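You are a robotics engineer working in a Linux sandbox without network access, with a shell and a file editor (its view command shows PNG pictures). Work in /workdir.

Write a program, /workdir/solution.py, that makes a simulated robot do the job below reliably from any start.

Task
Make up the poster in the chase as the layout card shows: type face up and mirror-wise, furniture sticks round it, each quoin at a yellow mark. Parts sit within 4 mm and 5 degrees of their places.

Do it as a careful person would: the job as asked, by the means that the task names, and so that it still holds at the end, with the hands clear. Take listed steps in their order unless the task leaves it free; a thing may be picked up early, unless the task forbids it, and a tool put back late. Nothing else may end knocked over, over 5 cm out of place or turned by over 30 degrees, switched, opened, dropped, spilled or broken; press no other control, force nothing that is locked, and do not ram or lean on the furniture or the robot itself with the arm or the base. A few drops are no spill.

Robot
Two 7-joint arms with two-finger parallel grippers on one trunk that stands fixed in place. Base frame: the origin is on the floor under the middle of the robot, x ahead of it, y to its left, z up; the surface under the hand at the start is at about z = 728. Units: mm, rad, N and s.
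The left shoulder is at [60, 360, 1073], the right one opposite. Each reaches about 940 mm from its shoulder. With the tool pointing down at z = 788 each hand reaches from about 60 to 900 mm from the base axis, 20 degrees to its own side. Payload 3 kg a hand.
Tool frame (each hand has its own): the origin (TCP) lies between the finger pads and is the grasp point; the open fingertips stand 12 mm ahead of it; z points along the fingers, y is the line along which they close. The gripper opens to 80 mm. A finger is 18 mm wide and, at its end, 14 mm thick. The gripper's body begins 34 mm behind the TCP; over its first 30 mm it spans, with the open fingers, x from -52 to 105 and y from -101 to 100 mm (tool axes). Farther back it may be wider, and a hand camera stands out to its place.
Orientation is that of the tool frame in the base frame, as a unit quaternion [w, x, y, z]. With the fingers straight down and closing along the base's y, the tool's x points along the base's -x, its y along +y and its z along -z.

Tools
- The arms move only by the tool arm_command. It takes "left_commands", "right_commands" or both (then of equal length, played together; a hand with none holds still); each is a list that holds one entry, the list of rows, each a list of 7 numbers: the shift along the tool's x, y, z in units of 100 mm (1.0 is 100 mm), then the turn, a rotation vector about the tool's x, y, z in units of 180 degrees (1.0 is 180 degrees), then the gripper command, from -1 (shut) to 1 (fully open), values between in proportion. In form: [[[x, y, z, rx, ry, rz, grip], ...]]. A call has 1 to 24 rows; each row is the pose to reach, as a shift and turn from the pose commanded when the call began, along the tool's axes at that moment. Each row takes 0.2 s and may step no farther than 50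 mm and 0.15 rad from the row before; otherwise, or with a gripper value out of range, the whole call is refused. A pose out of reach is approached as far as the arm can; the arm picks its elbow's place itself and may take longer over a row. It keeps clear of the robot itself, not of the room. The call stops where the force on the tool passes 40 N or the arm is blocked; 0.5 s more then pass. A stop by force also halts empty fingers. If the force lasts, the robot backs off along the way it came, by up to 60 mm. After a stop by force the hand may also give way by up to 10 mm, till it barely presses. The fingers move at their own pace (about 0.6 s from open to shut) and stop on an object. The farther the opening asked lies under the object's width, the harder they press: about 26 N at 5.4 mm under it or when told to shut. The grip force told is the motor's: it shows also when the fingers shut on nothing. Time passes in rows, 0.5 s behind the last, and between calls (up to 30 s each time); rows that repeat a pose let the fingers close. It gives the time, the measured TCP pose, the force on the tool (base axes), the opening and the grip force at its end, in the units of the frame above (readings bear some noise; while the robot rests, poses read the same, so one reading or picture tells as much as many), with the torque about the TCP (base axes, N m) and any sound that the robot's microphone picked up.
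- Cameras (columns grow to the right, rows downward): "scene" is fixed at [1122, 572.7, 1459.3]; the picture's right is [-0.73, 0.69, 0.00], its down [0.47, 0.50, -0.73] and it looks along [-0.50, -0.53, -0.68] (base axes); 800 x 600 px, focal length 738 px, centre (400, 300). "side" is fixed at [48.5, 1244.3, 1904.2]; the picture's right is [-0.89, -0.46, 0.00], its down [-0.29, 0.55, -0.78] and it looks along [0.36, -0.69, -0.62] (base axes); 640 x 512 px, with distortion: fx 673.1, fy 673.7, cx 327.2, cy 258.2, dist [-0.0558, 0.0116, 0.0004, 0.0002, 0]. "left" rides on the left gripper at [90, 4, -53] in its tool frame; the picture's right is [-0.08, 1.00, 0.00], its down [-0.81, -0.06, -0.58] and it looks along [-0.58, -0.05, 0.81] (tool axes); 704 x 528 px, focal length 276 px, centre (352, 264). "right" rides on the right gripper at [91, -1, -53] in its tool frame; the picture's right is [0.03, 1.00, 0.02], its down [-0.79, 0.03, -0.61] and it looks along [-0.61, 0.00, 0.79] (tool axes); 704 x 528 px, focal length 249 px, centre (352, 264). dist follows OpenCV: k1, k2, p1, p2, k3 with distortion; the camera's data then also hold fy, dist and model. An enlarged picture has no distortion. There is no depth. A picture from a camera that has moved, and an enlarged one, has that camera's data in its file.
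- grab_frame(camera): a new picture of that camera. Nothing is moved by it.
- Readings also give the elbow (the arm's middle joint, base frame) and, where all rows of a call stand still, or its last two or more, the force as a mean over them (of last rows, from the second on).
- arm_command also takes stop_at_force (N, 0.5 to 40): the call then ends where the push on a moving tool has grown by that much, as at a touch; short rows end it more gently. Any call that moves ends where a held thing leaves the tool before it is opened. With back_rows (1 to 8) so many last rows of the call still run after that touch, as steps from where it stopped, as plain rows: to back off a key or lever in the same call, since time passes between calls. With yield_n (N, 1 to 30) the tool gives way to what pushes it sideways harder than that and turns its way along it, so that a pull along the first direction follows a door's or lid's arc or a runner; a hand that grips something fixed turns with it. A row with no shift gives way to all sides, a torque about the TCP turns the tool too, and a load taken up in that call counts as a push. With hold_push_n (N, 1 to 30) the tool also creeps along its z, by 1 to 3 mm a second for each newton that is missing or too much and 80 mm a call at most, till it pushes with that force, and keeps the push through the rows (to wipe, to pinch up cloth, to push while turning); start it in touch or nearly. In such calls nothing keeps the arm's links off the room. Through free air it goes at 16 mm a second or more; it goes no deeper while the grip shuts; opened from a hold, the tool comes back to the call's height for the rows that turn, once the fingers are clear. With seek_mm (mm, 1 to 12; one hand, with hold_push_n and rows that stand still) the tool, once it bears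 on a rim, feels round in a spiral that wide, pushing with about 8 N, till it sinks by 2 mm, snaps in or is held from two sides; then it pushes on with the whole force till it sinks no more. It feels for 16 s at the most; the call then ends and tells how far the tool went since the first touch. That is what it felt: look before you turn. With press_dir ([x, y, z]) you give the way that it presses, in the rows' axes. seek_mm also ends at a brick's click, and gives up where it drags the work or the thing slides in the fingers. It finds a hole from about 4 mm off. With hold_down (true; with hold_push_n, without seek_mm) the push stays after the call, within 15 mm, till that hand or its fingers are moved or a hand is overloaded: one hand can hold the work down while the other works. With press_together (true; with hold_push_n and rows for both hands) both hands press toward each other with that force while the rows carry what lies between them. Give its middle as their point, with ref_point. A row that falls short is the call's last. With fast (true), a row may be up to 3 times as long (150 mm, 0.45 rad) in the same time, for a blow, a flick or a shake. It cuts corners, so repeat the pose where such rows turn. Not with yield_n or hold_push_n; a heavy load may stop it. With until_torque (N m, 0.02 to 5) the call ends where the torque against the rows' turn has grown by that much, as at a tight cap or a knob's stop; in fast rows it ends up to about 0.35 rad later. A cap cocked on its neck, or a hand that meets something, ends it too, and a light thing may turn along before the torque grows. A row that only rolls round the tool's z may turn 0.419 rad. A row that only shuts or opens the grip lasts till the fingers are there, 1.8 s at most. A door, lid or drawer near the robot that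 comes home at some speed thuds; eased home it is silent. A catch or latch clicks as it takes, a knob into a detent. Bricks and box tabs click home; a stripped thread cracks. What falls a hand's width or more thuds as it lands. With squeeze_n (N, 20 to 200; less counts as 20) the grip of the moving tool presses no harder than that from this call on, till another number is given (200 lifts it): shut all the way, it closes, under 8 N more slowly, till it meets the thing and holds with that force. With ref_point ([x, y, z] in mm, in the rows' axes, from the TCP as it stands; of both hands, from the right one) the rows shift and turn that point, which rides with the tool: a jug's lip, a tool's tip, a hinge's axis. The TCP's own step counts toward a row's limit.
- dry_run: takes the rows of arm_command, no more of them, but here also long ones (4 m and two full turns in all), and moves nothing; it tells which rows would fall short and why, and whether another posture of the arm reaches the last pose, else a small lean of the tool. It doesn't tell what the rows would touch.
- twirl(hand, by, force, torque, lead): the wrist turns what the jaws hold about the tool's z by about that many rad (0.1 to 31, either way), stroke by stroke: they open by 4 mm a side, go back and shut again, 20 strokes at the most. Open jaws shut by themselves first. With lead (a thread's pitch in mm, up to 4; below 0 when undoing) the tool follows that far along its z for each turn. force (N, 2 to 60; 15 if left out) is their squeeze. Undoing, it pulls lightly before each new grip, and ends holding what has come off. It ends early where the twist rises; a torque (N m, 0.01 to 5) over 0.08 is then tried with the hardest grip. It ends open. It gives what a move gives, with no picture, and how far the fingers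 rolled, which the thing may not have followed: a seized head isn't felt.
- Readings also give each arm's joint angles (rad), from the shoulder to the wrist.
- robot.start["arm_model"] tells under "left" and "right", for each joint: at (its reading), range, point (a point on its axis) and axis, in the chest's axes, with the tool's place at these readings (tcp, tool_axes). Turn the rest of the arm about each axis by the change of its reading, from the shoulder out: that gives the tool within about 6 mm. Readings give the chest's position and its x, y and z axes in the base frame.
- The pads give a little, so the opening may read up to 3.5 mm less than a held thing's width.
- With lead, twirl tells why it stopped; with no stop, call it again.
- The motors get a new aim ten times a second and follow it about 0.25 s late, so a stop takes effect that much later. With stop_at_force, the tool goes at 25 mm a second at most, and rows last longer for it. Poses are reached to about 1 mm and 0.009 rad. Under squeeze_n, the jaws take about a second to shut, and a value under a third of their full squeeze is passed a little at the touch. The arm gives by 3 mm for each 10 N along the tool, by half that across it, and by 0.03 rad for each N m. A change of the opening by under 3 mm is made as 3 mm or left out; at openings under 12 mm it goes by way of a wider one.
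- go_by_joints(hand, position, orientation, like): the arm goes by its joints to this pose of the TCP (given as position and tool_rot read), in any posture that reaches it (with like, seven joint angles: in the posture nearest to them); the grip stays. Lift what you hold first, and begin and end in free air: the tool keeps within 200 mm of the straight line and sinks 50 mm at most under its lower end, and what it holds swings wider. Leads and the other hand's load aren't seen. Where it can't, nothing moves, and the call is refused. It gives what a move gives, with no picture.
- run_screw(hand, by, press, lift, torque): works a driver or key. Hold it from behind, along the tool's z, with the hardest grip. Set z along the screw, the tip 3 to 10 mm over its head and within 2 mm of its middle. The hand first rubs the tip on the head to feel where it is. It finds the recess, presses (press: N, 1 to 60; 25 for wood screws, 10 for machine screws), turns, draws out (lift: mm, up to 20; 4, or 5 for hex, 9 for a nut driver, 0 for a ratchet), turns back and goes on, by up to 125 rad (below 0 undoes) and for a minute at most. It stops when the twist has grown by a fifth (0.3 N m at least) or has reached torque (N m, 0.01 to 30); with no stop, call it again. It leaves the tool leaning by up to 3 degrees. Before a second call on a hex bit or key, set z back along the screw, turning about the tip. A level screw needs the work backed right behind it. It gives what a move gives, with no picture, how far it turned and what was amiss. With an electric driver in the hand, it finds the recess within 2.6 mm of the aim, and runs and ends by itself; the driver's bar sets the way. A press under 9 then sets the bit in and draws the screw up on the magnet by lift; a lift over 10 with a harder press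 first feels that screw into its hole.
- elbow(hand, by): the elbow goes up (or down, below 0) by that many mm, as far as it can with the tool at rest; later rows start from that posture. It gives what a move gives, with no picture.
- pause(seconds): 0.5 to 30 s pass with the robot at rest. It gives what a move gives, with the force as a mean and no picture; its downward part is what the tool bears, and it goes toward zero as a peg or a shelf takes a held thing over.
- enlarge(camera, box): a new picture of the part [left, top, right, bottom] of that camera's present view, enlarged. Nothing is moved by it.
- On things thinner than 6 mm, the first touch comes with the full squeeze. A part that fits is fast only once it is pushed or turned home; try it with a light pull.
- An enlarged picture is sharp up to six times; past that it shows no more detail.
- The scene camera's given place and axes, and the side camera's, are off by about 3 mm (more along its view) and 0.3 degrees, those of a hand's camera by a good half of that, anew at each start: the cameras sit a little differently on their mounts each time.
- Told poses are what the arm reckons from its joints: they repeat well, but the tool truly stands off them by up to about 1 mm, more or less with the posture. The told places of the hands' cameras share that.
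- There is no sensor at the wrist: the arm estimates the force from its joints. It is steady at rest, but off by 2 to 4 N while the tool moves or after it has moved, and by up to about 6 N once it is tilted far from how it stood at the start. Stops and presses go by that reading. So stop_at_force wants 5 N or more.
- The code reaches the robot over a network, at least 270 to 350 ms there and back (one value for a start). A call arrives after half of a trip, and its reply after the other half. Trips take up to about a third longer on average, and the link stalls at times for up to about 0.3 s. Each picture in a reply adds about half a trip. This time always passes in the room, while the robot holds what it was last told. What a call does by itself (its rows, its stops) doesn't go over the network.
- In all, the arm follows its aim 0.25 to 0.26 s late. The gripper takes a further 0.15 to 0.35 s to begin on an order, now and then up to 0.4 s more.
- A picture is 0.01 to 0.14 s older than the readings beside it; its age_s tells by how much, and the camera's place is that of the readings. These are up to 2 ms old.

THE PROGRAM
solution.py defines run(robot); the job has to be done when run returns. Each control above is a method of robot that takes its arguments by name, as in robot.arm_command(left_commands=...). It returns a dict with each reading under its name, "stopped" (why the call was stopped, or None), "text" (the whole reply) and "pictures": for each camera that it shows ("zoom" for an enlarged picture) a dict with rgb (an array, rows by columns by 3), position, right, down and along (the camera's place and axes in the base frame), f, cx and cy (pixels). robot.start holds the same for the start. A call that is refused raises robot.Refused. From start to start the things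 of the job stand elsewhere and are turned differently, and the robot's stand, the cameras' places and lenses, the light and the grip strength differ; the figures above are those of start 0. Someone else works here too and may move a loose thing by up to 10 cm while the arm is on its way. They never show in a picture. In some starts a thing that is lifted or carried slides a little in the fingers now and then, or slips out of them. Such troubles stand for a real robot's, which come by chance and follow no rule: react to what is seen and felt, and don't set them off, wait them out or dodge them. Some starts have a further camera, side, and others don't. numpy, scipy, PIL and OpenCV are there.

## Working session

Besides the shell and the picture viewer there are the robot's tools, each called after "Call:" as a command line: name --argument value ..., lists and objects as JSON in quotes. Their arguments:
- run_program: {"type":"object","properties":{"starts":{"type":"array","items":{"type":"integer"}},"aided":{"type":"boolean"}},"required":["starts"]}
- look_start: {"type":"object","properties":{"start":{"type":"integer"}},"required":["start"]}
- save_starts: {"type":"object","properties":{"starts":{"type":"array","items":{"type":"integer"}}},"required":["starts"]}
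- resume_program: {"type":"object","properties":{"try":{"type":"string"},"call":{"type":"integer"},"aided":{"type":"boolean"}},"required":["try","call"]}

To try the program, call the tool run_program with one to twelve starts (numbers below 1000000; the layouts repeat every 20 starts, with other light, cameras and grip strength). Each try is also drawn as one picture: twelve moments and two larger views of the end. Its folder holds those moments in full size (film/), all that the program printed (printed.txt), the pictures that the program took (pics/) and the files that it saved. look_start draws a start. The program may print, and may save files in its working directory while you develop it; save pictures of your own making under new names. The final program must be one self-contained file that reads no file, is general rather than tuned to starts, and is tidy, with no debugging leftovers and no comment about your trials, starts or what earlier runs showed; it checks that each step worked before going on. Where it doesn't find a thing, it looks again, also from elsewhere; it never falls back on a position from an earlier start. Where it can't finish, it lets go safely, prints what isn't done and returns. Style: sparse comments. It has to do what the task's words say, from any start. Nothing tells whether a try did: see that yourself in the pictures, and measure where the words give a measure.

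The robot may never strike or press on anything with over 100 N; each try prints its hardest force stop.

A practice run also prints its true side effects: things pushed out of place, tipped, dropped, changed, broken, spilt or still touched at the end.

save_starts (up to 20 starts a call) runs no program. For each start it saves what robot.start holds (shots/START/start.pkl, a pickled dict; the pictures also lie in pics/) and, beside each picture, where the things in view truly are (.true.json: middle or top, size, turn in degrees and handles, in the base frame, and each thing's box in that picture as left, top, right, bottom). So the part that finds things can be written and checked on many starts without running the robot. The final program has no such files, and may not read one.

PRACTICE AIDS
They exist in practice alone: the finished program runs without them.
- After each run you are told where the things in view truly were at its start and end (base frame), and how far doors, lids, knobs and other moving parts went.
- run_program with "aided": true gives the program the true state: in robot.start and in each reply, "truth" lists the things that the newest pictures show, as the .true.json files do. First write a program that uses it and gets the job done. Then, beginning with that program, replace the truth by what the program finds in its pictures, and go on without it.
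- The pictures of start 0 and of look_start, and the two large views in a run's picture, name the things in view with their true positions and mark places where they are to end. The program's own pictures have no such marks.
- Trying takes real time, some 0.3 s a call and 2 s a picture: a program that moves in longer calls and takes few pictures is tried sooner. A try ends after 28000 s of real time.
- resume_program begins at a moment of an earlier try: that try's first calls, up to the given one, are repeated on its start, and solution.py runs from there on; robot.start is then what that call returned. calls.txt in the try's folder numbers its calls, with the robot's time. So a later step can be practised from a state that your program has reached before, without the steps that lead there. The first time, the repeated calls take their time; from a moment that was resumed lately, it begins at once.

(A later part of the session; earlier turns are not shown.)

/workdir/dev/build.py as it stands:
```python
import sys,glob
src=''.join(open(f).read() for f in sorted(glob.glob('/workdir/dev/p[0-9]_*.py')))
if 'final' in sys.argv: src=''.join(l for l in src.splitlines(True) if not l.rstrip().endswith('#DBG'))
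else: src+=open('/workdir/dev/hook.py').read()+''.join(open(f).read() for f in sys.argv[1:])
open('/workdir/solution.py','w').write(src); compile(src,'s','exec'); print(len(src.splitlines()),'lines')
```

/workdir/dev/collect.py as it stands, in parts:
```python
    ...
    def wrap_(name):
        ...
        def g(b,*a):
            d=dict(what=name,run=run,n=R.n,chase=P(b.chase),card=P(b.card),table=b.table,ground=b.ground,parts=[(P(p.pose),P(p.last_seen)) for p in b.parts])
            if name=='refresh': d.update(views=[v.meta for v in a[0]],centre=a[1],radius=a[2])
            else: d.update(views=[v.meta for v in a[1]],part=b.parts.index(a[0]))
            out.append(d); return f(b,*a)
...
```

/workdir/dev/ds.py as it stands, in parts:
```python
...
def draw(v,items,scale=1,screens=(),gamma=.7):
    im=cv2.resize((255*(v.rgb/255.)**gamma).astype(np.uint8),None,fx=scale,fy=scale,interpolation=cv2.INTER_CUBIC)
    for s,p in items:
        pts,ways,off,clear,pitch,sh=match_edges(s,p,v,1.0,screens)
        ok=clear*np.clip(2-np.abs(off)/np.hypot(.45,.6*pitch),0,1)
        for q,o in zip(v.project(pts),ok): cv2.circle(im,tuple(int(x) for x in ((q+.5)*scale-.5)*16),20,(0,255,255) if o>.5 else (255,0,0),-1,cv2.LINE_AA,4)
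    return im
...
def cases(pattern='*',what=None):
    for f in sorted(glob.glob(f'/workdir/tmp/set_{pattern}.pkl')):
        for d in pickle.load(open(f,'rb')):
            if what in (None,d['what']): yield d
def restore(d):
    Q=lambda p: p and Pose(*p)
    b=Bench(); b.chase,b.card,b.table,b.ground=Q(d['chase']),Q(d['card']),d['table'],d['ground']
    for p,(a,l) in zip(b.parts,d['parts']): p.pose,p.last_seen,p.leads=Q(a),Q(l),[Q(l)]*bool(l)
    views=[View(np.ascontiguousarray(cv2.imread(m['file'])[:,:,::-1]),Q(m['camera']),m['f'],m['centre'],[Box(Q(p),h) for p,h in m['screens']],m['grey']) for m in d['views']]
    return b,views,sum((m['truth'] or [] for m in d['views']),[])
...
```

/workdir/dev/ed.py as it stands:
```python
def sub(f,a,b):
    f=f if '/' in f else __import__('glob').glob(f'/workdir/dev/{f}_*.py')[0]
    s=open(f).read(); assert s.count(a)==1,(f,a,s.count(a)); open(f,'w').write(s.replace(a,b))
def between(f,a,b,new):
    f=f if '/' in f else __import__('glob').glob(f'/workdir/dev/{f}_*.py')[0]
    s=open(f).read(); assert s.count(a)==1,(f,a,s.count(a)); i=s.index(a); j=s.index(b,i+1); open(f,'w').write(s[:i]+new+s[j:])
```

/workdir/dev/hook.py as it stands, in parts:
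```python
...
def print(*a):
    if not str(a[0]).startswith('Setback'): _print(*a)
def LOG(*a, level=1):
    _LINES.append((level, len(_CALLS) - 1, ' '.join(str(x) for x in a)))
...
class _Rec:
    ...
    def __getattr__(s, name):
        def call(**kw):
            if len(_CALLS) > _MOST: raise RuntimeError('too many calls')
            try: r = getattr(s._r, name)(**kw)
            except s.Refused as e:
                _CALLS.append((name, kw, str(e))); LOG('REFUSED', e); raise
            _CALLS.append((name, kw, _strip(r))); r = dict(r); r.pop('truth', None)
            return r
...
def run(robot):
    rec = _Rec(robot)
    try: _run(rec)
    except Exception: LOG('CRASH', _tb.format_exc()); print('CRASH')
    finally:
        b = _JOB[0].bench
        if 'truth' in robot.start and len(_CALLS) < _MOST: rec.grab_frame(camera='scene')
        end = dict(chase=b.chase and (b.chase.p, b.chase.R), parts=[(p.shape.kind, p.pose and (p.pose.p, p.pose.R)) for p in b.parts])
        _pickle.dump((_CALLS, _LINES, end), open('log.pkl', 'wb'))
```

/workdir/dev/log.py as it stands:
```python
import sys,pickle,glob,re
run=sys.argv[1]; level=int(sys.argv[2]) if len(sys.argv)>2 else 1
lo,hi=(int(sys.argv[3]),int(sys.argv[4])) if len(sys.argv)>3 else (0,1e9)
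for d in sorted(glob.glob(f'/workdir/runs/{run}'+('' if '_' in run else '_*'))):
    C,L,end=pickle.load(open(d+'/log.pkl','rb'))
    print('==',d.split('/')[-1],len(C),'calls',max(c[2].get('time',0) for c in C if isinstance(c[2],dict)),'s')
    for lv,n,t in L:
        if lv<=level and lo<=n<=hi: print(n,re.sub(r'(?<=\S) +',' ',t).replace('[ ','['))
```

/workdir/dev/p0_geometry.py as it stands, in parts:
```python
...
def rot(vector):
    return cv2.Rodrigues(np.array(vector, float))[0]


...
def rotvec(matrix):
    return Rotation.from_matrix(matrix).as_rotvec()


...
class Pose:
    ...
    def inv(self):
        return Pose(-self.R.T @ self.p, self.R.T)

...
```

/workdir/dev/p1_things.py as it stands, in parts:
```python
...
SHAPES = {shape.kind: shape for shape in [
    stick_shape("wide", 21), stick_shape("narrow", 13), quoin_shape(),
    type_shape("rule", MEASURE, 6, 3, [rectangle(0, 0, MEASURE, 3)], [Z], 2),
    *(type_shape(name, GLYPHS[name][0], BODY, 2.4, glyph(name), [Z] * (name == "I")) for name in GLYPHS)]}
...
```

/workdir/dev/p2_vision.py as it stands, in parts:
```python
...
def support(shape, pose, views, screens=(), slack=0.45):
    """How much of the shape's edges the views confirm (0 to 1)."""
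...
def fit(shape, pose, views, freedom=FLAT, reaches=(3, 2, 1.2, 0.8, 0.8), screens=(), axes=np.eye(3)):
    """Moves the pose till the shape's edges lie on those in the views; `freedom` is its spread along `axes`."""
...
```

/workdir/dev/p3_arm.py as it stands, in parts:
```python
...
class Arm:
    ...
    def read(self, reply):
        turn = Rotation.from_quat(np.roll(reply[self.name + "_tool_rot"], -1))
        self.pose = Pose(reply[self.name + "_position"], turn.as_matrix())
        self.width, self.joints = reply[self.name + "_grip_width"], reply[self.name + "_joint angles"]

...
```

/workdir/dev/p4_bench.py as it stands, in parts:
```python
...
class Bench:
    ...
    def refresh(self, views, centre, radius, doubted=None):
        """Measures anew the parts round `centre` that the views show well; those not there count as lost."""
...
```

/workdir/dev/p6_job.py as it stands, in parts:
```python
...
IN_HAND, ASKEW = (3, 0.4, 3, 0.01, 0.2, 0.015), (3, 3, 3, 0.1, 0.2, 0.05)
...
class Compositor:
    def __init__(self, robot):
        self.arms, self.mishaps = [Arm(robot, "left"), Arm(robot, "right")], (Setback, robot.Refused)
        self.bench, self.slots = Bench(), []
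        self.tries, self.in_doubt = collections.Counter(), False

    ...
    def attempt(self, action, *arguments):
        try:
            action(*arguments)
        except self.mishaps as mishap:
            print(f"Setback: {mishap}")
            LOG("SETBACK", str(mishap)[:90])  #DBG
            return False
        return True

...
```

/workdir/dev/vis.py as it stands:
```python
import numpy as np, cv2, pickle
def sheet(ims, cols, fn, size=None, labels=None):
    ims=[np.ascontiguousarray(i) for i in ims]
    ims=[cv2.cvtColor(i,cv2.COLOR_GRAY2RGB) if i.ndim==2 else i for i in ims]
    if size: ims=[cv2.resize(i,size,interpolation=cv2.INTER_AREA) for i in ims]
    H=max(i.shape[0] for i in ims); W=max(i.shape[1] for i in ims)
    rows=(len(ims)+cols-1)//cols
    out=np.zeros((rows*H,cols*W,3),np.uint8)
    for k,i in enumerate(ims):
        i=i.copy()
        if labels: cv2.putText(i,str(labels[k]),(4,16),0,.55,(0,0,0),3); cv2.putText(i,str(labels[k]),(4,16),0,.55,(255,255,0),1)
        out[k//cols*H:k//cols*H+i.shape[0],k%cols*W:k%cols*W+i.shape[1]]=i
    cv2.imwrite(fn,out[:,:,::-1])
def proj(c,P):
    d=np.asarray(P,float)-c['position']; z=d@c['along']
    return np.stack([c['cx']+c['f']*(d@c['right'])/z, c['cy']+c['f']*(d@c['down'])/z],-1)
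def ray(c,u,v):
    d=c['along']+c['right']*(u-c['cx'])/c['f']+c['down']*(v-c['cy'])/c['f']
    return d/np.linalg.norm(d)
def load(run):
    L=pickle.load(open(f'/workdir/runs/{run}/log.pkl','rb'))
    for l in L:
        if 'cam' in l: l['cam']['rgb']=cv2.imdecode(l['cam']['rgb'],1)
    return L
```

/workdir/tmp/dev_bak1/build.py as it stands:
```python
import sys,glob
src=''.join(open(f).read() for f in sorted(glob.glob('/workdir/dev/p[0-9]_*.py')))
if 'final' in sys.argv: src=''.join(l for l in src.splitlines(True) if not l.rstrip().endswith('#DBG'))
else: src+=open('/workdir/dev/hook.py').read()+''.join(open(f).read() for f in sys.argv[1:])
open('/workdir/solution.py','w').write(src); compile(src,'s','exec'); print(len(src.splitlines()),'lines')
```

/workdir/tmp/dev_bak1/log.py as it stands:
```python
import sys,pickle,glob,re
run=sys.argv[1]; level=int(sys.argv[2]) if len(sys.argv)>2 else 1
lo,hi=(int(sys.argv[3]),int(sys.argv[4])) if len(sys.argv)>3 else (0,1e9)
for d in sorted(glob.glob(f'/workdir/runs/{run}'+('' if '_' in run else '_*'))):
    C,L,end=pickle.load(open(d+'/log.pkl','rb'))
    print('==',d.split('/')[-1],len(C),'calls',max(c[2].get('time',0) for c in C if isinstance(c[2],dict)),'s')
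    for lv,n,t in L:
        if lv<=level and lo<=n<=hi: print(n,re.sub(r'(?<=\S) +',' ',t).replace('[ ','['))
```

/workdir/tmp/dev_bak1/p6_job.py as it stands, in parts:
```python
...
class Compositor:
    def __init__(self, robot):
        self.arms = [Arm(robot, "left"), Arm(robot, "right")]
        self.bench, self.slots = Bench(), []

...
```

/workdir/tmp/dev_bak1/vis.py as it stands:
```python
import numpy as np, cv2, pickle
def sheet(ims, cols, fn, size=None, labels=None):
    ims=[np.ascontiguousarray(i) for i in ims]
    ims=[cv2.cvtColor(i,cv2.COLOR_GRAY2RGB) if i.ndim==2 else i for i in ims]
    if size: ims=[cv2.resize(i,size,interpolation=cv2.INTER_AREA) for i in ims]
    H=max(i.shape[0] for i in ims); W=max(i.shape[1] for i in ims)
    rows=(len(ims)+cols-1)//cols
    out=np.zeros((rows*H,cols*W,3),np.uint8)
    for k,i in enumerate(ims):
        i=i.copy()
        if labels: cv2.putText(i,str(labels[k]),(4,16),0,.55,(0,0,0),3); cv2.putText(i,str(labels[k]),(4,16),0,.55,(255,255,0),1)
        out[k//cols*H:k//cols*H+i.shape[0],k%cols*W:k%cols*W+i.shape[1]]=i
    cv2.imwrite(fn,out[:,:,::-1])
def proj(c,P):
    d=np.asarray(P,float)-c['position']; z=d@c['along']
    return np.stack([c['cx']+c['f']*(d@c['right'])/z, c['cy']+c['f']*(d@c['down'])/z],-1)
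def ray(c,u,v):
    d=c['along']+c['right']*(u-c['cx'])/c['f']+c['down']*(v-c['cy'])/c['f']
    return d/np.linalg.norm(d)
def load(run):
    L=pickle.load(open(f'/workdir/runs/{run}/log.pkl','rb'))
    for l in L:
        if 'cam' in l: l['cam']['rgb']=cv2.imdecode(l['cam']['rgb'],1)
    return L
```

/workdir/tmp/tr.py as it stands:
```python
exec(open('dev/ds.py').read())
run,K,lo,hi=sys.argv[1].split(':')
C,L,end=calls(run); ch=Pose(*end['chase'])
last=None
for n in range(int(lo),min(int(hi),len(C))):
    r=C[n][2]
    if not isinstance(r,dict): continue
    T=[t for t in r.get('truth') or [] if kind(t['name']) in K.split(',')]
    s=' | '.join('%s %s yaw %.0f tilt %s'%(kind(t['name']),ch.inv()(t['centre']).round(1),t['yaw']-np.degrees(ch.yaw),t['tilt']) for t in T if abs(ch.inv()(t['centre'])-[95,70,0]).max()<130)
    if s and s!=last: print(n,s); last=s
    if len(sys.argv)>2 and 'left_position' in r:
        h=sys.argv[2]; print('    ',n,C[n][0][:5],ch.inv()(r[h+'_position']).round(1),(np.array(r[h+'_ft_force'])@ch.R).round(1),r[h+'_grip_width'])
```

Call:
run_program --starts '[15,16,22,23,29,31,32,34]' --aided true

```text
start 15: the program ran to its end; ended at 935 s after 431 calls; force stops 0; side effects: none; picture: runs/016_start15/film.png
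truly, at the start (base frame, mm): wide furniture stick middle [811.0, -91.0, 742.0], turned 123.0 degrees; wide furniture stick middle [558.0, -122.0, 742.0], turned 88.0 degrees; poster letter t middle [464.0, 310.0, 746.0], turned -162.0 degrees; poster letter n middle [643.0, 335.0, 746.0], turned 173.0 degrees; poster letter i middle [563.0, 309.0, 746.0], turned -84.0 degrees; poster letter r middle [506.0, 392.0, 746.0], turned 90.0 degrees; poster letter p middle [704.0, 508.0, 746.0], turned 152.0 degrees; star ornament middle [462.0, 476.0, 746.0], turned -101.0 degrees; poster letter e middle [404.0, 303.0, 746.0], turned -167.0 degrees; poster letter l middle [444.0, 173.0, 746.0], turned -178.0 degrees; poster letter a middle [400.0, 474.0, 746.0], turned 68.0 degrees; poster letter s middle [533.0, -246.0, 746.0], turned -54.0 degrees; thick brass rule middle [472.0, -100.0, 746.0], turned 74.0 degrees; narrow furniture stick middle [715.0, -130.0, 742.0], turned 96.0 degrees; narrow furniture stick middle [624.0, -129.0, 742.0], turned 110.0 degrees; poster quoin middle [416.0, 39.0, 743.0], turned 119.0 degrees
truly, at the end (base frame, mm): wide furniture stick middle [677.0, 144.0, 748.0], turned 103.0 degrees; wide furniture stick middle [601.0, 209.0, 748.0], turned 13.0 degrees; poster letter t middle [634.0, 191.0, 752.0], turned -77.0 degrees; poster letter n middle [641.0, 161.0, 752.0], turned -77.0 degrees; poster letter i middle [646.0, 137.0, 752.0], turned 103.0 degrees; poster letter r middle [651.0, 114.0, 752.0], turned -77.0 degrees; poster letter p middle [658.0, 84.0, 752.0], turned -77.0 degrees; star ornament middle [587.0, 183.0, 752.0], turned -77.0 degrees; poster letter e middle [592.0, 158.0, 752.0], turned -77.0 degrees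; poster letter l middle [598.0, 132.0, 752.0], turned -77.0 degrees; poster letter a middle [604.0, 103.0, 752.0], turned -77.0 degrees; poster letter s middle [611.0, 73.0, 752.0], turned -78.0 degrees; thick brass rule middle [623.0, 132.0, 752.0], turned 103.0 degrees; narrow furniture stick middle [634.0, 56.0, 748.0], turned -168.0 degrees; narrow furniture stick middle [572.0, 121.0, 748.0], turned -77.0 degrees; poster quoin middle [638.0, 42.0, 749.0], turned 12.0 degrees
The forme is made up.

start 16: the program ran to its end; ended at 800 s after 371 calls; force stops 0; side effects: none; picture: runs/016_start16/film.png
truly, at the start (base frame, mm): wide furniture stick middle [619.0, -370.0, 745.0], turned 105.0 degrees; wide furniture stick middle [678.0, -329.0, 745.0], turned -85.0 degrees; poster letter t middle [545.0, 103.0, 749.0], turned 98.0 degrees; poster letter n middle [453.0, -142.0, 749.0], turned -156.0 degrees; poster letter i middle [686.0, 58.0, 749.0], turned 157.0 degrees; poster letter r middle [603.0, 249.0, 749.0], turned -153.0 degrees; poster letter p middle [524.0, 303.0, 749.0], turned 164.0 degrees; star ornament middle [572.0, 167.0, 749.0], turned -110.0 degrees; poster letter e middle [523.0, 234.0, 749.0], turned 71.0 degrees; poster letter l middle [766.0, -10.0, 749.0], turned 143.0 degrees; poster letter a middle [449.0, -307.0, 749.0], turned -64.0 degrees; poster letter s middle [481.0, -415.0, 749.0], turned 7.0 degrees; thick brass rule middle [510.0, -283.0, 749.0], turned -76.0 degrees; narrow furniture stick middle [557.0, -328.0, 745.0], turned -100.0 degrees; narrow furniture stick middle [731.0, -368.0, 745.0], turned 93.0 degrees; poster quoin middle [698.0, 190.0, 746.0], turned -65.0 degrees
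truly, at the end (base frame, mm): wide furniture stick middle [621.0, -14.0, 751.0], turned -3.0 degrees; wide furniture stick middle [677.0, -97.0, 751.0], turned -93.0 degrees; poster letter t middle [648.0, -41.0, 755.0], turned -93.0 degrees; poster letter n middle [646.0, -72.0, 755.0], turned -93.0 degrees; poster letter i middle [645.0, -96.0, 755.0], turned -93.0 degrees; poster letter r middle [644.0, -120.0, 755.0], turned -93.0 degrees; poster letter p middle [643.0, -150.0, 755.0], turned -93.0 degrees; star ornament middle [600.0, -36.0, 755.0], turned -93.0 degrees; poster letter e middle [599.0, -61.0, 755.0], turned -93.0 degrees; poster letter l middle [598.0, -88.0, 755.0], turned -93.0 degrees; poster letter a middle [596.0, -117.0, 755.0], turned -93.0 degrees; poster letter s middle [595.0, -148.0, 755.0], turned -93.0 degrees; thick brass rule middle [621.0, -95.0, 755.0], turned -93.0 degrees; narrow furniture stick middle [570.0, -92.0, 751.0], turned 87.0 degrees; narrow furniture stick middle [612.0, -170.0, 751.0], turned -3.0 degrees; poster quoin middle [613.0, -186.0, 752.0], turned 177.0 degrees
The forme is made up.

start 22: the program ran to its end; ended at 853 s after 408 calls; force stops 0; side effects: none; picture: runs/016_start22/film.png
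truly, at the start (base frame, mm): wide furniture stick middle [520.0, -302.0, 731.0], turned -94.0 degrees; wide furniture stick middle [605.0, -319.0, 731.0], turned -131.0 degrees; poster letter t middle [775.0, -133.0, 735.0], turned -63.0 degrees; poster letter n middle [481.0, 4.0, 735.0], turned 47.0 degrees; poster letter i middle [474.0, 108.0, 735.0], turned -71.0 degrees; poster letter r middle [704.0, 173.0, 735.0], turned 106.0 degrees; poster letter p middle [598.0, 271.0, 735.0], turned 172.0 degrees; star ornament middle [680.0, 61.0, 735.0], turned 160.0 degrees; poster letter e middle [595.0, 58.0, 735.0], turned -108.0 degrees; poster letter l middle [786.0, -59.0, 735.0], turned -43.0 degrees; poster letter a middle [556.0, 122.0, 735.0], turned 96.0 degrees; poster letter s middle [694.0, 235.0, 735.0], turned -94.0 degrees; thick brass rule middle [695.0, -321.0, 735.0], turned 88.0 degrees; narrow furniture stick middle [802.0, -283.0, 731.0], turned -128.0 degrees; narrow furniture stick middle [606.0, -461.0, 731.0], turned -1.0 degrees; poster quoin middle [488.0, -103.0, 732.0], turned 99.0 degrees
truly, at the end (base frame, mm): wide furniture stick middle [629.0, -13.0, 737.0], turned -178.0 degrees; wide furniture stick middle [693.0, -90.0, 737.0], turned -88.0 degrees; poster letter t middle [659.0, -37.0, 741.0], turned -88.0 degrees; poster letter n middle [660.0, -68.0, 741.0], turned -88.0 degrees; poster letter i middle [661.0, -92.0, 741.0], turned -88.0 degrees; poster letter r middle [662.0, -116.0, 741.0], turned -88.0 degrees; poster letter p middle [663.0, -146.0, 741.0], turned -88.0 degrees; star ornament middle [611.0, -36.0, 741.0], turned -88.0 degrees; poster letter e middle [612.0, -62.0, 741.0], turned -88.0 degrees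; poster letter l middle [613.0, -88.0, 741.0], turned -88.0 degrees; poster letter a middle [614.0, -117.0, 741.0], turned -88.0 degrees; poster letter s middle [615.0, -148.0, 741.0], turned -88.0 degrees; thick brass rule middle [637.0, -93.0, 741.0], turned 92.0 degrees; narrow furniture stick middle [636.0, -169.0, 737.0], turned -178.0 degrees; narrow furniture stick middle [586.0, -95.0, 737.0], turned -88.0 degrees; poster quoin middle [635.0, -184.0, 738.0], turned -179.0 degrees
The forme is made up.

start 23: the program ran to its end; ended at 700 s after 330 calls; force stops 0; side effects: none; picture: runs/016_start23/film.png
truly, at the start (base frame, mm): wide furniture stick middle [682.0, -274.0, 733.0], turned -79.0 degrees; wide furniture stick middle [633.0, -344.0, 733.0], turned -96.0 degrees; poster letter t middle [534.0, 92.0, 736.0], turned 92.0 degrees; poster letter n middle [406.0, 201.0, 736.0], turned 156.0 degrees; poster letter i middle [654.0, 179.0, 736.0], turned -111.0 degrees; poster letter r middle [513.0, 205.0, 736.0], turned -33.0 degrees; poster letter p middle [433.0, 11.0, 736.0], turned -16.0 degrees; star ornament middle [560.0, 294.0, 736.0], turned 108.0 degrees; poster letter e middle [518.0, 347.0, 736.0], turned -67.0 degrees; poster letter l middle [419.0, 310.0, 736.0], turned 102.0 degrees; poster letter a middle [643.0, 104.0, 736.0], turned 52.0 degrees; poster letter s middle [424.0, -146.0, 736.0], turned -122.0 degrees; thick brass rule middle [591.0, -280.0, 736.0], turned -119.0 degrees; narrow furniture stick middle [748.0, -375.0, 733.0], turned -97.0 degrees; narrow furniture stick middle [461.0, -320.0, 733.0], turned -96.0 degrees; poster quoin middle [425.0, 113.0, 733.0], turned -33.0 degrees
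truly, at the end (base frame, mm): wide furniture stick middle [629.0, -64.0, 739.0], turned -90.0 degrees; wide furniture stick middle [569.0, 17.0, 739.0], turned 180.0 degrees; poster letter t middle [598.0, -9.0, 742.0], turned -90.0 degrees; poster letter n middle [598.0, -40.0, 742.0], turned -90.0 degrees; poster letter i middle [597.0, -64.0, 742.0], turned 90.0 degrees; poster letter r middle [597.0, -88.0, 742.0], turned -90.0 degrees; poster letter p middle [597.0, -118.0, 742.0], turned -90.0 degrees; star ornament middle [550.0, -6.0, 742.0], turned -90.0 degrees; poster letter e middle [550.0, -31.0, 742.0], turned -90.0 degrees; poster letter l middle [549.0, -58.0, 742.0], turned -90.0 degrees; poster letter a middle [549.0, -87.0, 742.0], turned -91.0 degrees; poster letter s middle [549.0, -118.0, 742.0], turned -91.0 degrees; thick brass rule middle [573.0, -64.0, 742.0], turned -90.0 degrees; narrow furniture stick middle [567.0, -140.0, 739.0], turned 180.0 degrees; narrow furniture stick middle [521.0, -63.0, 739.0], turned 90.0 degrees; poster quoin middle [425.0, 113.0, 733.0], turned -33.0 degrees
CRASH

start 29: the program ran to its end; ended at 869 s after 404 calls; force stops 0; side effects: none; picture: runs/016_start29/film.png
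truly, at the start (base frame, mm): wide furniture stick middle [749.0, -246.0, 743.0], turned 76.0 degrees; wide furniture stick middle [590.0, -221.0, 743.0], turned 102.0 degrees; poster letter t middle [428.0, 267.0, 746.0], turned 170.0 degrees; poster letter n middle [432.0, 201.0, 746.0], turned -129.0 degrees; poster letter i middle [670.0, 329.0, 746.0], turned -144.0 degrees; poster letter r middle [601.0, 167.0, 746.0], turned 69.0 degrees; poster letter p middle [408.0, 431.0, 746.0], turned 136.0 degrees; star ornament middle [532.0, 152.0, 746.0], turned -179.0 degrees; poster letter e middle [737.0, 292.0, 746.0], turned -40.0 degrees; poster letter l middle [588.0, 312.0, 746.0], turned -30.0 degrees; poster letter a middle [438.0, -176.0, 746.0], turned 54.0 degrees; poster letter s middle [476.0, -256.0, 746.0], turned -107.0 degrees; thick brass rule middle [534.0, -244.0, 746.0], turned 105.0 degrees; narrow furniture stick middle [647.0, -272.0, 743.0], turned 85.0 degrees; narrow furniture stick middle [437.0, 26.0, 743.0], turned -60.0 degrees; poster quoin middle [524.0, 348.0, 743.0], turned -37.0 degrees
truly, at the end (base frame, mm): wide furniture stick middle [666.0, 6.0, 749.0], turned 94.0 degrees; wide furniture stick middle [601.0, 83.0, 749.0], turned -176.0 degrees; poster letter t middle [631.0, 59.0, 752.0], turned -86.0 degrees; poster letter n middle [633.0, 28.0, 752.0], turned -86.0 degrees; poster letter i middle [634.0, 4.0, 752.0], turned 94.0 degrees; poster letter r middle [636.0, -19.0, 752.0], turned -86.0 degrees; poster letter p middle [638.0, -50.0, 752.0], turned -86.0 degrees; star ornament middle [583.0, 59.0, 752.0], turned -86.0 degrees; poster letter e middle [584.0, 33.0, 752.0], turned -86.0 degrees; poster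 letter l middle [586.0, 7.0, 752.0], turned -86.0 degrees; poster letter a middle [588.0, -22.0, 752.0], turned -86.0 degrees; poster letter s middle [590.0, -53.0, 752.0], turned -86.0 degrees; thick brass rule middle [610.0, 3.0, 752.0], turned -86.0 degrees; narrow furniture stick middle [610.0, -74.0, 749.0], turned -177.0 degrees; narrow furniture stick middle [559.0, 0.0, 749.0], turned 94.0 degrees; poster quoin middle [544.0, -2.0, 749.0], turned -87.0 degrees
CRASH

start 31: the program ran to its end; ended at 760 s after 369 calls; force stops 0; side effects: none; picture: runs/016_start31/film.png
truly, at the start (base frame, mm): wide furniture stick middle [705.0, -180.0, 745.0], turned 83.0 degrees; wide furniture stick middle [527.0, -398.0, 745.0], turned 48.0 degrees; poster letter t middle [433.0, -248.0, 749.0], turned 166.0 degrees; poster letter n middle [627.0, 386.0, 749.0], turned 44.0 degrees; poster letter i middle [470.0, 184.0, 749.0], turned -66.0 degrees; poster letter r middle [465.0, 249.0, 749.0], turned 75.0 degrees; poster letter p middle [460.0, 415.0, 749.0], turned -92.0 degrees; star ornament middle [416.0, 344.0, 749.0], turned 108.0 degrees; poster letter e middle [627.0, 225.0, 749.0], turned 112.0 degrees; poster letter l middle [544.0, 297.0, 749.0], turned 83.0 degrees; poster letter a middle [724.0, 330.0, 749.0], turned -86.0 degrees; poster letter s middle [709.0, 117.0, 749.0], turned -108.0 degrees; thick brass rule middle [623.0, -203.0, 749.0], turned 95.0 degrees; narrow furniture stick middle [556.0, -233.0, 745.0], turned -77.0 degrees; narrow furniture stick middle [502.0, -227.0, 745.0], turned -78.0 degrees; poster quoin middle [396.0, -87.0, 746.0], turned 75.0 degrees
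truly, at the end (base frame, mm): wide furniture stick middle [609.0, 34.0, 751.0], turned 100.0 degrees; wide furniture stick middle [537.0, 102.0, 751.0], turned -170.0 degrees; poster letter t middle [569.0, 82.0, 755.0], turned -80.0 degrees; poster letter n middle [574.0, 52.0, 755.0], turned -80.0 degrees; poster letter i middle [578.0, 28.0, 755.0], turned -80.0 degrees; poster letter r middle [582.0, 5.0, 755.0], turned -80.0 degrees; poster letter p middle [587.0, -26.0, 755.0], turned -80.0 degrees; star ornament middle [521.0, 77.0, 755.0], turned -80.0 degrees; poster letter e middle [525.0, 52.0, 755.0], turned -80.0 degrees; poster letter l middle [530.0, 25.0, 755.0], turned -80.0 degrees; poster letter a middle [535.0, -4.0, 755.0], turned -80.0 degrees; poster letter s middle [540.0, -34.0, 755.0], turned -80.0 degrees; thick brass rule middle [554.0, 24.0, 755.0], turned 100.0 degrees; narrow furniture stick middle [562.0, -52.0, 751.0], turned 10.0 degrees; narrow furniture stick middle [503.0, 15.0, 751.0], turned 100.0 degrees; poster quoin middle [488.0, 14.0, 752.0], turned -80.0 degrees
The forme is made up.

start 32: the program ran to its end; ended at 912 s after 412 calls; force stops 0; side effects: none; picture: runs/016_start32/film.png
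truly, at the start (base frame, mm): wide furniture stick middle [771.0, -263.0, 744.0], turned -85.0 degrees; wide furniture stick middle [536.0, -292.0, 744.0], turned 101.0 degrees; poster letter t middle [463.0, 283.0, 748.0], turned 81.0 degrees; poster letter n middle [671.0, 320.0, 748.0], turned 7.0 degrees; poster letter i middle [460.0, -257.0, 748.0], turned -18.0 degrees; poster letter r middle [655.0, 205.0, 748.0], turned 175.0 degrees; poster letter p middle [581.0, 179.0, 748.0], turned -110.0 degrees; star ornament middle [441.0, -200.0, 748.0], turned 4.0 degrees; poster letter e middle [476.0, 197.0, 748.0], turned 3.0 degrees; poster letter l middle [491.0, 101.0, 748.0], turned -28.0 degrees; poster letter a middle [544.0, 341.0, 748.0], turned -86.0 degrees; poster letter s middle [652.0, 144.0, 748.0], turned 112.0 degrees; thick brass rule middle [639.0, -274.0, 748.0], turned -87.0 degrees; narrow furniture stick middle [678.0, -298.0, 744.0], turned 84.0 degrees; narrow furniture stick middle [571.0, -258.0, 744.0], turned -85.0 degrees; poster quoin middle [484.0, 1.0, 744.0], turned 90.0 degrees
truly, at the end (base frame, mm): wide furniture stick middle [684.0, -28.0, 750.0], turned -89.0 degrees; wide furniture stick middle [623.0, 51.0, 750.0], turned 1.0 degrees; poster letter t middle [651.0, 27.0, 754.0], turned -89.0 degrees; poster letter n middle [652.0, -4.0, 754.0], turned -89.0 degrees; poster letter i middle [652.0, -29.0, 754.0], turned -89.0 degrees; poster letter r middle [653.0, -52.0, 754.0], turned -89.0 degrees; poster letter p middle [654.0, -83.0, 754.0], turned -89.0 degrees; star ornament middle [603.0, 28.0, 754.0], turned -89.0 degrees; poster letter e middle [604.0, 2.0, 754.0], turned -89.0 degrees; poster letter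 l middle [604.0, -24.0, 754.0], turned -89.0 degrees; poster letter a middle [605.0, -54.0, 754.0], turned -89.0 degrees; poster letter s middle [606.0, -85.0, 754.0], turned -89.0 degrees; thick brass rule middle [628.0, -29.0, 754.0], turned -89.0 degrees; narrow furniture stick middle [625.0, -105.0, 750.0], turned 1.0 degrees; narrow furniture stick middle [577.0, -30.0, 750.0], turned 91.0 degrees; poster quoin middle [482.0, 0.0, 744.0], turned 89.0 degrees
CRASH

start 34: the program ran to its end; ended at 974 s after 458 calls; force stops 0; side effects: none; picture: runs/016_start34/film.png
truly, at the start (base frame, mm): wide furniture stick middle [782.0, -352.0, 736.0], turned -101.0 degrees; wide furniture stick middle [683.0, -334.0, 736.0], turned -87.0 degrees; poster letter t middle [764.0, 146.0, 739.0], turned -98.0 degrees; poster letter n middle [565.0, 137.0, 739.0], turned -136.0 degrees; poster letter i middle [537.0, 350.0, 739.0], turned -96.0 degrees; poster letter r middle [812.0, 209.0, 739.0], turned -68.0 degrees; poster letter p middle [768.0, 312.0, 739.0], turned 171.0 degrees; star ornament middle [545.0, -58.0, 739.0], turned 85.0 degrees; poster letter e middle [602.0, 314.0, 739.0], turned 55.0 degrees; poster letter l middle [557.0, 59.0, 739.0], turned 5.0 degrees; poster letter a middle [676.0, 124.0, 739.0], turned -56.0 degrees; poster letter s middle [701.0, 190.0, 739.0], turned -99.0 degrees; thick brass rule middle [516.0, -222.0, 739.0], turned 56.0 degrees; narrow furniture stick middle [824.0, 10.0, 736.0], turned 94.0 degrees; narrow furniture stick middle [591.0, -299.0, 736.0], turned -98.0 degrees; poster quoin middle [672.0, 297.0, 736.0], turned 109.0 degrees
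truly, at the end (base frame, mm): wide furniture stick middle [739.0, -59.0, 742.0], turned -96.0 degrees; wide furniture stick middle [688.0, 27.0, 742.0], turned 174.0 degrees; poster letter t middle [714.0, -1.0, 745.0], turned -96.0 degrees; poster letter n middle [711.0, -32.0, 745.0], turned -96.0 degrees; poster letter i middle [708.0, -56.0, 745.0], turned -96.0 degrees; poster letter r middle [706.0, -79.0, 745.0], turned -96.0 degrees; poster letter p middle [703.0, -110.0, 745.0], turned -96.0 degrees; star ornament middle [666.0, 7.0, 745.0], turned -96.0 degrees; poster letter e middle [664.0, -19.0, 745.0], turned -96.0 degrees; poster letter l middle [661.0, -45.0, 745.0], turned -96.0 degrees; poster letter a middle [658.0, -75.0, 745.0], turned -96.0 degrees; poster letter s middle [655.0, -105.0, 745.0], turned -96.0 degrees; thick brass rule middle [684.0, -53.0, 745.0], turned 84.0 degrees; narrow furniture stick middle [672.0, -128.0, 742.0], turned 174.0 degrees; narrow furniture stick middle [633.0, -48.0, 742.0], turned -96.0 degrees; poster quoin middle [671.0, -143.0, 742.0], turned 174.0 degrees
The forme is made up.
```

```bash
cd /workdir && for s in 23 29 32; do python3 dev/log.py 016_start$s 1 | grep -v "play.*changed by\|calibrated" | cut -c1-1500 | tail -12; done
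```

```text
    ~~~~~~^^^^^^^^^^^^
  File "solution.py", line 1591, in nudge
    self.slide(part, *plan)
    ~~~~~~~~~~^^^^^^^^^^^^^
  File "solution.py", line 1503, in slide
    arm.move(*(pose.moved((short - press) * Z) for pose in path), step=1.5 + norm(path[-1].p - path[0].p) / 20)
    ~~~~~~~~^^^^^^^^^^^^^^^^^^^^^^^^^^^^^^^^^^^^^^^^^^^^^^^^^^^^^^^^^^^^^^^^^^^^^^^^^^^^^^^^^^^^^^^^^^^^^^^^^^^
  File "solution.py", line 660, in move
    return self.play(poses + poses[-1:] * (step > 10), **options)
                             ~~~~~~~~~~~^~~~~~~~~~~~~
TypeError: can't multiply sequence by non-int of type 'numpy.bool'

    ~~~~~~^^^^^^^^^^^^
  File "solution.py", line 1591, in nudge
    self.slide(part, *plan)
    ~~~~~~~~~~^^^^^^^^^^^^^
  File "solution.py", line 1503, in slide
    arm.move(*(pose.moved((short - press) * Z) for pose in path), step=1.5 + norm(path[-1].p - path[0].p) / 20)
    ~~~~~~~~^^^^^^^^^^^^^^^^^^^^^^^^^^^^^^^^^^^^^^^^^^^^^^^^^^^^^^^^^^^^^^^^^^^^^^^^^^^^^^^^^^^^^^^^^^^^^^^^^^^
  File "solution.py", line 660, in move
    return self.play(poses + poses[-1:] * (step > 10), **options)
                             ~~~~~~~~~~~^~~~~~~~~~~~~
TypeError: can't multiply sequence by non-int of type 'numpy.bool'

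    ~~~~~~^^^^^^^^^^^^
  File "solution.py", line 1591, in nudge
    self.slide(part, *plan)
    ~~~~~~~~~~^^^^^^^^^^^^^
  File "solution.py", line 1503, in slide
    arm.move(*(pose.moved((short - press) * Z) for pose in path), step=1.5 + norm(path[-1].p - path[0].p) / 20)
    ~~~~~~~~^^^^^^^^^^^^^^^^^^^^^^^^^^^^^^^^^^^^^^^^^^^^^^^^^^^^^^^^^^^^^^^^^^^^^^^^^^^^^^^^^^^^^^^^^^^^^^^^^^^
  File "solution.py", line 660, in move
    return self.play(poses + poses[-1:] * (step > 10), **options)
                             ~~~~~~~~~~~^~~~~~~~~~~~~
TypeError: can't multiply sequence by non-int of type 'numpy.bool'
```

```bash
cd /workdir && cat > tmp/ed1.py <<'E'
exec(open('dev/ed.py').read())
sub('p3','''poses + poses[-1:] * (step > 10), **options''','''poses + poses[-1:] if step > 10 else poses, **options''')
sub('p6','''        self.arms, self.mishaps = [Arm(robot, "left"), Arm(robot, "right")], (Setback, robot.Refused)
''','''        self.arms = [Arm(robot, "left"), Arm(robot, "right")]
''')
sub('p6','''        except self.mishaps as mishap:
''','''        except Exception as mishap:
            if not isinstance(mishap, Setback): LOG("BUG", __import__("traceback").format_exc()); print("BUG")  #DBG
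''')
sub('/workdir/dev/hook.py',"raise RuntimeError('too many calls')","raise KeyboardInterrupt('too many calls')")
sub('/workdir/dev/hook.py',"    except Exception: LOG('CRASH'","    except (Exception, KeyboardInterrupt): LOG('CRASH'")
E
python3 tmp/ed1.py; python3 dev/build.py; timeout 100 python3 tmp/mock.py 8 "[26,34]"; cat > tmp/lg.sh <<'E'
for d in runs/$1_start*; do python3 dev/log.py $(basename $d) 1 | grep -v "play.*changed by\|calibrated\|CHORE inspect\|refresh.*\]$\|open \[\]\|^  File\|^    [~a-z]\|^ *~\|^$\|SETBACK stopped" | cut -c1-${2:-110}; done
E
bash tmp/lg.sh 016
```

```text
1716 lines
26 21s card 8.8 slide wide [  6.6  -37.42   0.  ] press 0 short 0.0 [ 0. -0. | CHORE fill ['head stick'] 2
34 18s card 10.9 slide narrow [ -9.56 -94.52   0.  ] press 0 short 0.0 [-0.04 | CHORE fill ['right stick'] 2
== 016_start15 432 calls 934.3 s
68 CHORE lay_aside ['right'] 1
68    aside wide [0. 0. 1.] [540. -120. 740.99]
77 CHORE fill ['head stick'] 2
202    hold 0.77 42 [-0.92 -0.21 5.73] [-0.02 -23.78 0.79]
205    caught 0 [0.12 -0.27 1.81]
207    hold 0.83 42 [-5.19 0.3 -0.75] [0.06 -2.28 1.4 ]
210    caught 0.6 [0.52 -0.17 2.16]
215    caught -0.6 [0.24 -0.36 2.03]
220    caught 1.2 [0.87 -0.01 2.55]
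225    caught -1.2 [-0.21 -0.3 2.56]
225 SETBACK the rule does not go down
226 CHORE lay_aside ['right'] 1
226    aside rule [0. 0. 1.] [480. -60. 744.64]
228    hold 0.84 42 [0.78 -0.19 -2.75] [-0.15 1.55 -0.06]
242 CHORE fill ['rule'] 2
== 016_start16 372 calls 799.5 s
== 016_start22 409 calls 852.6 s
232    refresh L [0.11 0.12] 0.10 None
232 SETBACK the L has moved
233 CHORE hunt ['L'] 1
239    found 1 ('0.88', array([798.83, 11.29, 12.36]), array([0., 0., 1.]))
245 CHORE fill ['sort L'] 2
248 SETBACK no room for the fingers at the L
256 CHORE fill ['sort L'] 3
264 CHORE lay_aside ['left'] 1
264    aside L [0. 0. 1.] [740. 100. 734.97]
273 CHORE fill ['sort L'] 4
== 016_start23 331 calls 699.6 s
324 CHORE nudge ['foot stick', 'narrow'] 1
329    slide narrow [2.02 -0.02 0. ] press 0 short 0.0 [0. 0.35 -0. ]
329 CRASH Traceback (most recent call last):
    Compositor(robot).work()
TypeError: can't multiply sequence by non-int of type 'numpy.bool'
== 016_start29 405 calls 868.1 s
202    play left the held thing left the tool; the commanded [-45.72 83.35 0.06] [-0. -0. -1.44]
203 CHORE hunt ['star'] 1
209    found 1 ('0.93', array([540.78, 151.94, 12.65]), array([-0., 0., 1.]))
215 CHORE fill ['sort star'] 2
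279    play right the held thing left the tool; the commanded [-72.13 -73.03 0.29] [-0. -0. -1.84]
280 CHORE hunt ['A'] 1
286    found 1 ('0.98', array([480.68, -145.98, 12.63]), array([-0., -0., 1.]))
292 CHORE fill ['sort A'] 2
369    refresh quoin [0.23 0.21] 0.19 None
369 SETBACK the quoin has moved
370 CHORE hunt ['quoin'] 1
376    found 1 ('0.87', array([495.8 , 272.37, 9.31]), array([-0., 0., 1.]))
382 CHORE fill ['foot quoin'] 2
398 CHORE nudge ['right stick', 'narrow'] 1
403    slide narrow [-0.19 3.02 0. ] press 0 short 0.4 [0.35 0.02 -0. ]
403 CRASH Traceback (most recent call last):
    Compositor(robot).work()
TypeError: can't multiply sequence by non-int of type 'numpy.bool'
== 016_start31 370 calls 759.2 s
== 016_start32 413 calls 911.8 s
197    refresh star [0.08 0.1 ] 0.07 None
197 SETBACK the star has moved
198 CHORE hunt ['star'] 1
204    found 1 ('0.90', array([446.85, -124.68, 12.15]), array([0., 0., 1.]))
210 CHORE fill ['sort star'] 2
294    hold 0.89 42 [0.85 0.01 3.82] [-0.04 -1.97 0.03]
365    play left the held thing left the tool; the commanded [-0.2 -0.09 -0.31] [0. 0. -0.]
366 CHORE hunt ['quoin'] 1
372    found 1 ('0.90', array([481.74, 1.61, 8.38]), array([-0., 0., 1.]))
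372    refresh rule [0.52 0.51] 0.52 None
372 CHORE hunt ['rule'] 1
378    found 1 ('0.83', array([628.82, -28.57, 18.34]), array([0., 0., 1.]))
384 CHORE fill ['right quoin'] 2
393    play left the held thing left the tool; the commanded [-120.7 102.52 4.52] [0. 0. -1.35]
394 CHORE hunt ['quoin'] 1
401    found 1 ('0.95', array([481.09, 0.63, 8.54]), array([0., 0., 1.]))
407 CHORE nudge ['right stick', 'narrow'] 1
411    slide narrow [-0.05 2.03 0. ] press 0 short 0.4 [0.35 0.01 -0. ]
411 CRASH Traceback (most recent call last):
    Compositor(robot).work()
TypeError: can't multiply sequence by non-int of type 'numpy.bool'
== 016_start34 459 calls 973.8 s
52    play right the held thing left the tool; the commanded [-1.75 -114.69 -0.21] [0. 0. 0.54]
53 CHORE hunt ['wide'] 1
59    found 1 ('0.94', array([682.82, -142.57, 27.37]), array([-0.15, 0.18, -0.97]))
65 CHORE fill ['left stick'] 2
85    refresh wide [0. 0.] -0.04 None
85 SETBACK the wide has moved
86 CHORE hunt ['wide'] 1
92    found 1 ('1.03', array([780.15, -448.23, 8.78]), array([-0., 0., -1.]))
98 CHORE fill ['head stick'] 2
105    play right the held thing left the tool; the commanded [0.09 0.42 -0.47] [0. -0. 0.]
106 CHORE hunt ['wide'] 1
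112    found 1 ('1.02', array([782.07, -448.17, 8.36]), array([-0., 0., -1.]))
118 CHORE fill ['head stick'] 3
277    hold 0.93 42 [-0.41 0.01 3.3 ] [-0.23 -0.02 0.24]
295    hold 0.92 42 [0.56 0.14 2.8 ] [-0.12 -0.23 -0.11]
351    hold 0.93 42 [0.15 0.16 3.62] [-0.12 0.1 -0.04]
367 CHORE lay_aside ['left'] 1
367    aside narrow [0. 0. 1.] [760. 140. 735.2]
376 CHORE fill ['right stick'] 2
421    play left the held thing left the tool; the commanded [-0.26 251.71 5.73] [0.03 -0.01 -0.65]
422 CHORE hunt ['quoin'] 1
428    found 1 ('0.88', array([673.53, 169.77, 9.01]), array([-0., 0., 1.]))
434 CHORE fill ['right quoin'] 2
```

```bash
cd /workdir && python3 dev/log.py 016_start15 2 194 226 | cut -c1-130; python3 tmp/tr.py 016_start15:rule:199:216 right
```

```text
== 016_start15 432 calls 934.3 s
199    gripped -0.7999999999999998 [-0.04 -0.38 0.35]
202    hold 0.77 42 [-0.92 -0.21 5.73] [-0.02 -23.78 0.79]
202    chase [1.03 0.04 1.07] 0.86
202    entry [2. -2.5 0. ] gap 2.0 height 5.1
205    play right the force on the tool changed by as much as [0.05 -0.35 1.82] [0. -0. 0.01]
205    caught 0 [0.12 -0.27 1.81]
207    hold 0.83 42 [-5.19 0.3 -0.75] [0.06 -2.28 1.4 ]
207    chase [0.5 0.01 0.06] 0.82
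207    entry [2. -2.5 -0. ] gap 2.0 height 4.8
210    play right None [0.66 -0.46 2.15] [0.01 0.01 0. ]
210    caught 0.6 [0.52 -0.17 2.16]
211    play right None [-0.2 0.23 -2.11] [-0.01 -0.01 -0. ]
212    hold 0.83 42 [0.23 -0.08 -2.12] [-0.07 0.38 -0.09]
212    chase [-0.17 -0.03 0.18] 0.84
212    entry [2. -2.5 -0. ] gap 2.0 height 6.9
215    play right None [0.34 -0.47 2.02] [0.01 0. 0. ]
215    caught -0.6 [0.24 -0.36 2.03]
217    hold 0.78 42 [-0.36 0.37 1.73] [0.15 -2.27 0.31]
217    chase [0.04 0.02 -0.01] 0.82
217    entry [2. -2.5 -0. ] gap 2.0 height 5.3
220    play right None [0.88 -0.33 2.55] [0.01 0. 0. ]
220    caught 1.2 [0.87 -0.01 2.55]
221    play right None [-0.73 0.65 -2.43] [-0.01 -0. -0. ]
222    hold 0.81 42 [0.61 -0.12 -0.59] [-0.08 1.46 -0.42]
222    chase [-0.07 0.04 -0.17] 0.84
222    entry [2. -2.5 -0. ] gap 2.0 height 5.9
225    play right None [-0.17 -0.42 2.56] [0.01 0. 0. ]
225    caught -1.2 [-0.21 -0.3 2.56]
225 SETBACK the rule does not go down
226    play right None [-0.4 1.1 -2.6] [-0.01 -0. 0. ]
226 CHORE lay_aside ['right'] 1
226    aside rule [0. 0. 1.] [480. -60. 744.64]
     199 arm_c [ 286.6 -121.3   23.4] [-0.6  0.2  0.1] 5.2
     200 arm_c [ 286.9 -121.5   43. ] [ 2.2  0.  -1.1] 5.2
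201 rule [90.7 75.4 42.6] yaw 179 tilt 1
     201 arm_c [91.4 75.4 58.7] [ 0.9 -0.7 -2.3] 5.2
202 rule [90.7 75.4 43.6] yaw 179 tilt 1
203 rule [92.5 74.  53.6] yaw 180 tilt 14
     203 arm_c [89.4 74.2 69.2] [ 0.8  0.3 -1.8] 5.2
204 rule [92.5 74.  47.6] yaw 180 tilt 14
     204 arm_c [88.9 74.  62.7] [ 0.7  1.2 -0.1] 5.2
205 rule [92.5 74.  26.6] yaw 181 tilt 11
     205 arm_c [89.4 73.6 41.7] [ 0.6  0.7 -0.6] 5.2
206 rule [89.8 75.6 49.6] yaw 180 tilt 11
     206 arm_c [86.6 76.2 65.1] [-0.7 -0.2 -1.7] 5.2
208 rule [98.6 73.7 52.6] yaw 181 tilt 12
     208 arm_c [95.6 74.  68.3] [-0.6 -1.  -2.1] 5.2
209 rule [97.4 72.9 47.6] yaw 181 tilt 12
     209 arm_c [93.8 73.3 62.7] [-0.3  1.4 -0.5] 5.2
210 rule [97.8 74.8 26.6] yaw 181 tilt 11
     210 arm_c [95.1 74.5 42.3] [ 1.3 -1.3  4. ] 5.2
211 rule [95.1 76.5 47.6] yaw 181 tilt 13
     211 arm_c [91.6 77.  63.5] [ 1.   0.6 -0.7] 5.2
213 rule [96.6 74.1 51.6] yaw 181 tilt 12
     213 arm_c [93.4 74.4 66.8] [-1.   0.3  0.1] 5.2
214 rule [96.8 75.1 44.6] yaw 181 tilt 12
     214 arm_c [93.7 75.4 60.4] [-1.7 -0.3 -0.3] 5.2
215 rule [96.8 75.  26.6] yaw 181 tilt 12
     215 arm_c [94.2 75.1 42.3] [ 0.9 -1.8  4.5] 5.2
```

```bash
cd /workdir && sed -i 's/P(p.last_seen)/P((p.leads or [None])[0])/g; s/else: d.update(views=\[v.meta for v in a\[1\]\]/else: d.update(views=[v.meta for v in a[2]]/' dev/collect.py && timeout 500 python3 dev/collect.py 016_start15:260 && cat > tmp/e7.py <<'E'
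exec(open('dev/ds.py').read())
ims=[]
for d in cases('016_start15','hold'):
    if d['kind']!='rule' or d['n'] not in (202,207): continue
    b,V,T=restore(d); v=V[0]; tool=Pose(*d['tool']); s=SHAPES['rule']
    if d['n']==202: h0=Pose(*d['hold'])
    print(d['n'],tool.inv()(v.camera.p))
    for sw,sl in ((0,0*Z),(-.24,5.7*Z-(d['n']>202)*6*X)):
        g=tool@Pose(h0.p+sl,rot(sw*Y)@h0.R)
        p=fit(s,g,[v],IN_HAND,(3,3,2,1.2,.8,.8),axes=tool.R)
        print(sw,support(s,g,[v]),support(s,p,[v]),(tool.inv()@p).p-h0.p,rotvec((tool.inv()@p).R@h0.R.T))
        ims.append(draw(v,[(s,p)],1.3))
cv2.imwrite('tmp/a.png',np.vstack([np.hstack(ims[:2]),np.hstack(ims[2:])])[:,:,::-1])
E
python3 tmp/e7.py
```

```text
016_start15 end 35
202 [ 87.65  -5.12 -58.39]
0 0.6264186135487656 0.7446462071703024 [-0.42 -0.1   0.33] [-0.    0.01 -0.  ]
-0.24 0.4420009077511972 0.8253393513681129 [-0.83 -0.08  6.57] [ 0.   -0.21  0.01]
207 [ 87.81  -5.18 -57.39]
0 0.467043279642746 0.8201350113745418 [-0.73 -0.29  1.01] [ 0.   -0.04 -0.  ]
-0.24 0.7802170662248833 0.7315153006226317 [-5.59  0.16  4.91] [ 0.   -0.22  0.02]
```

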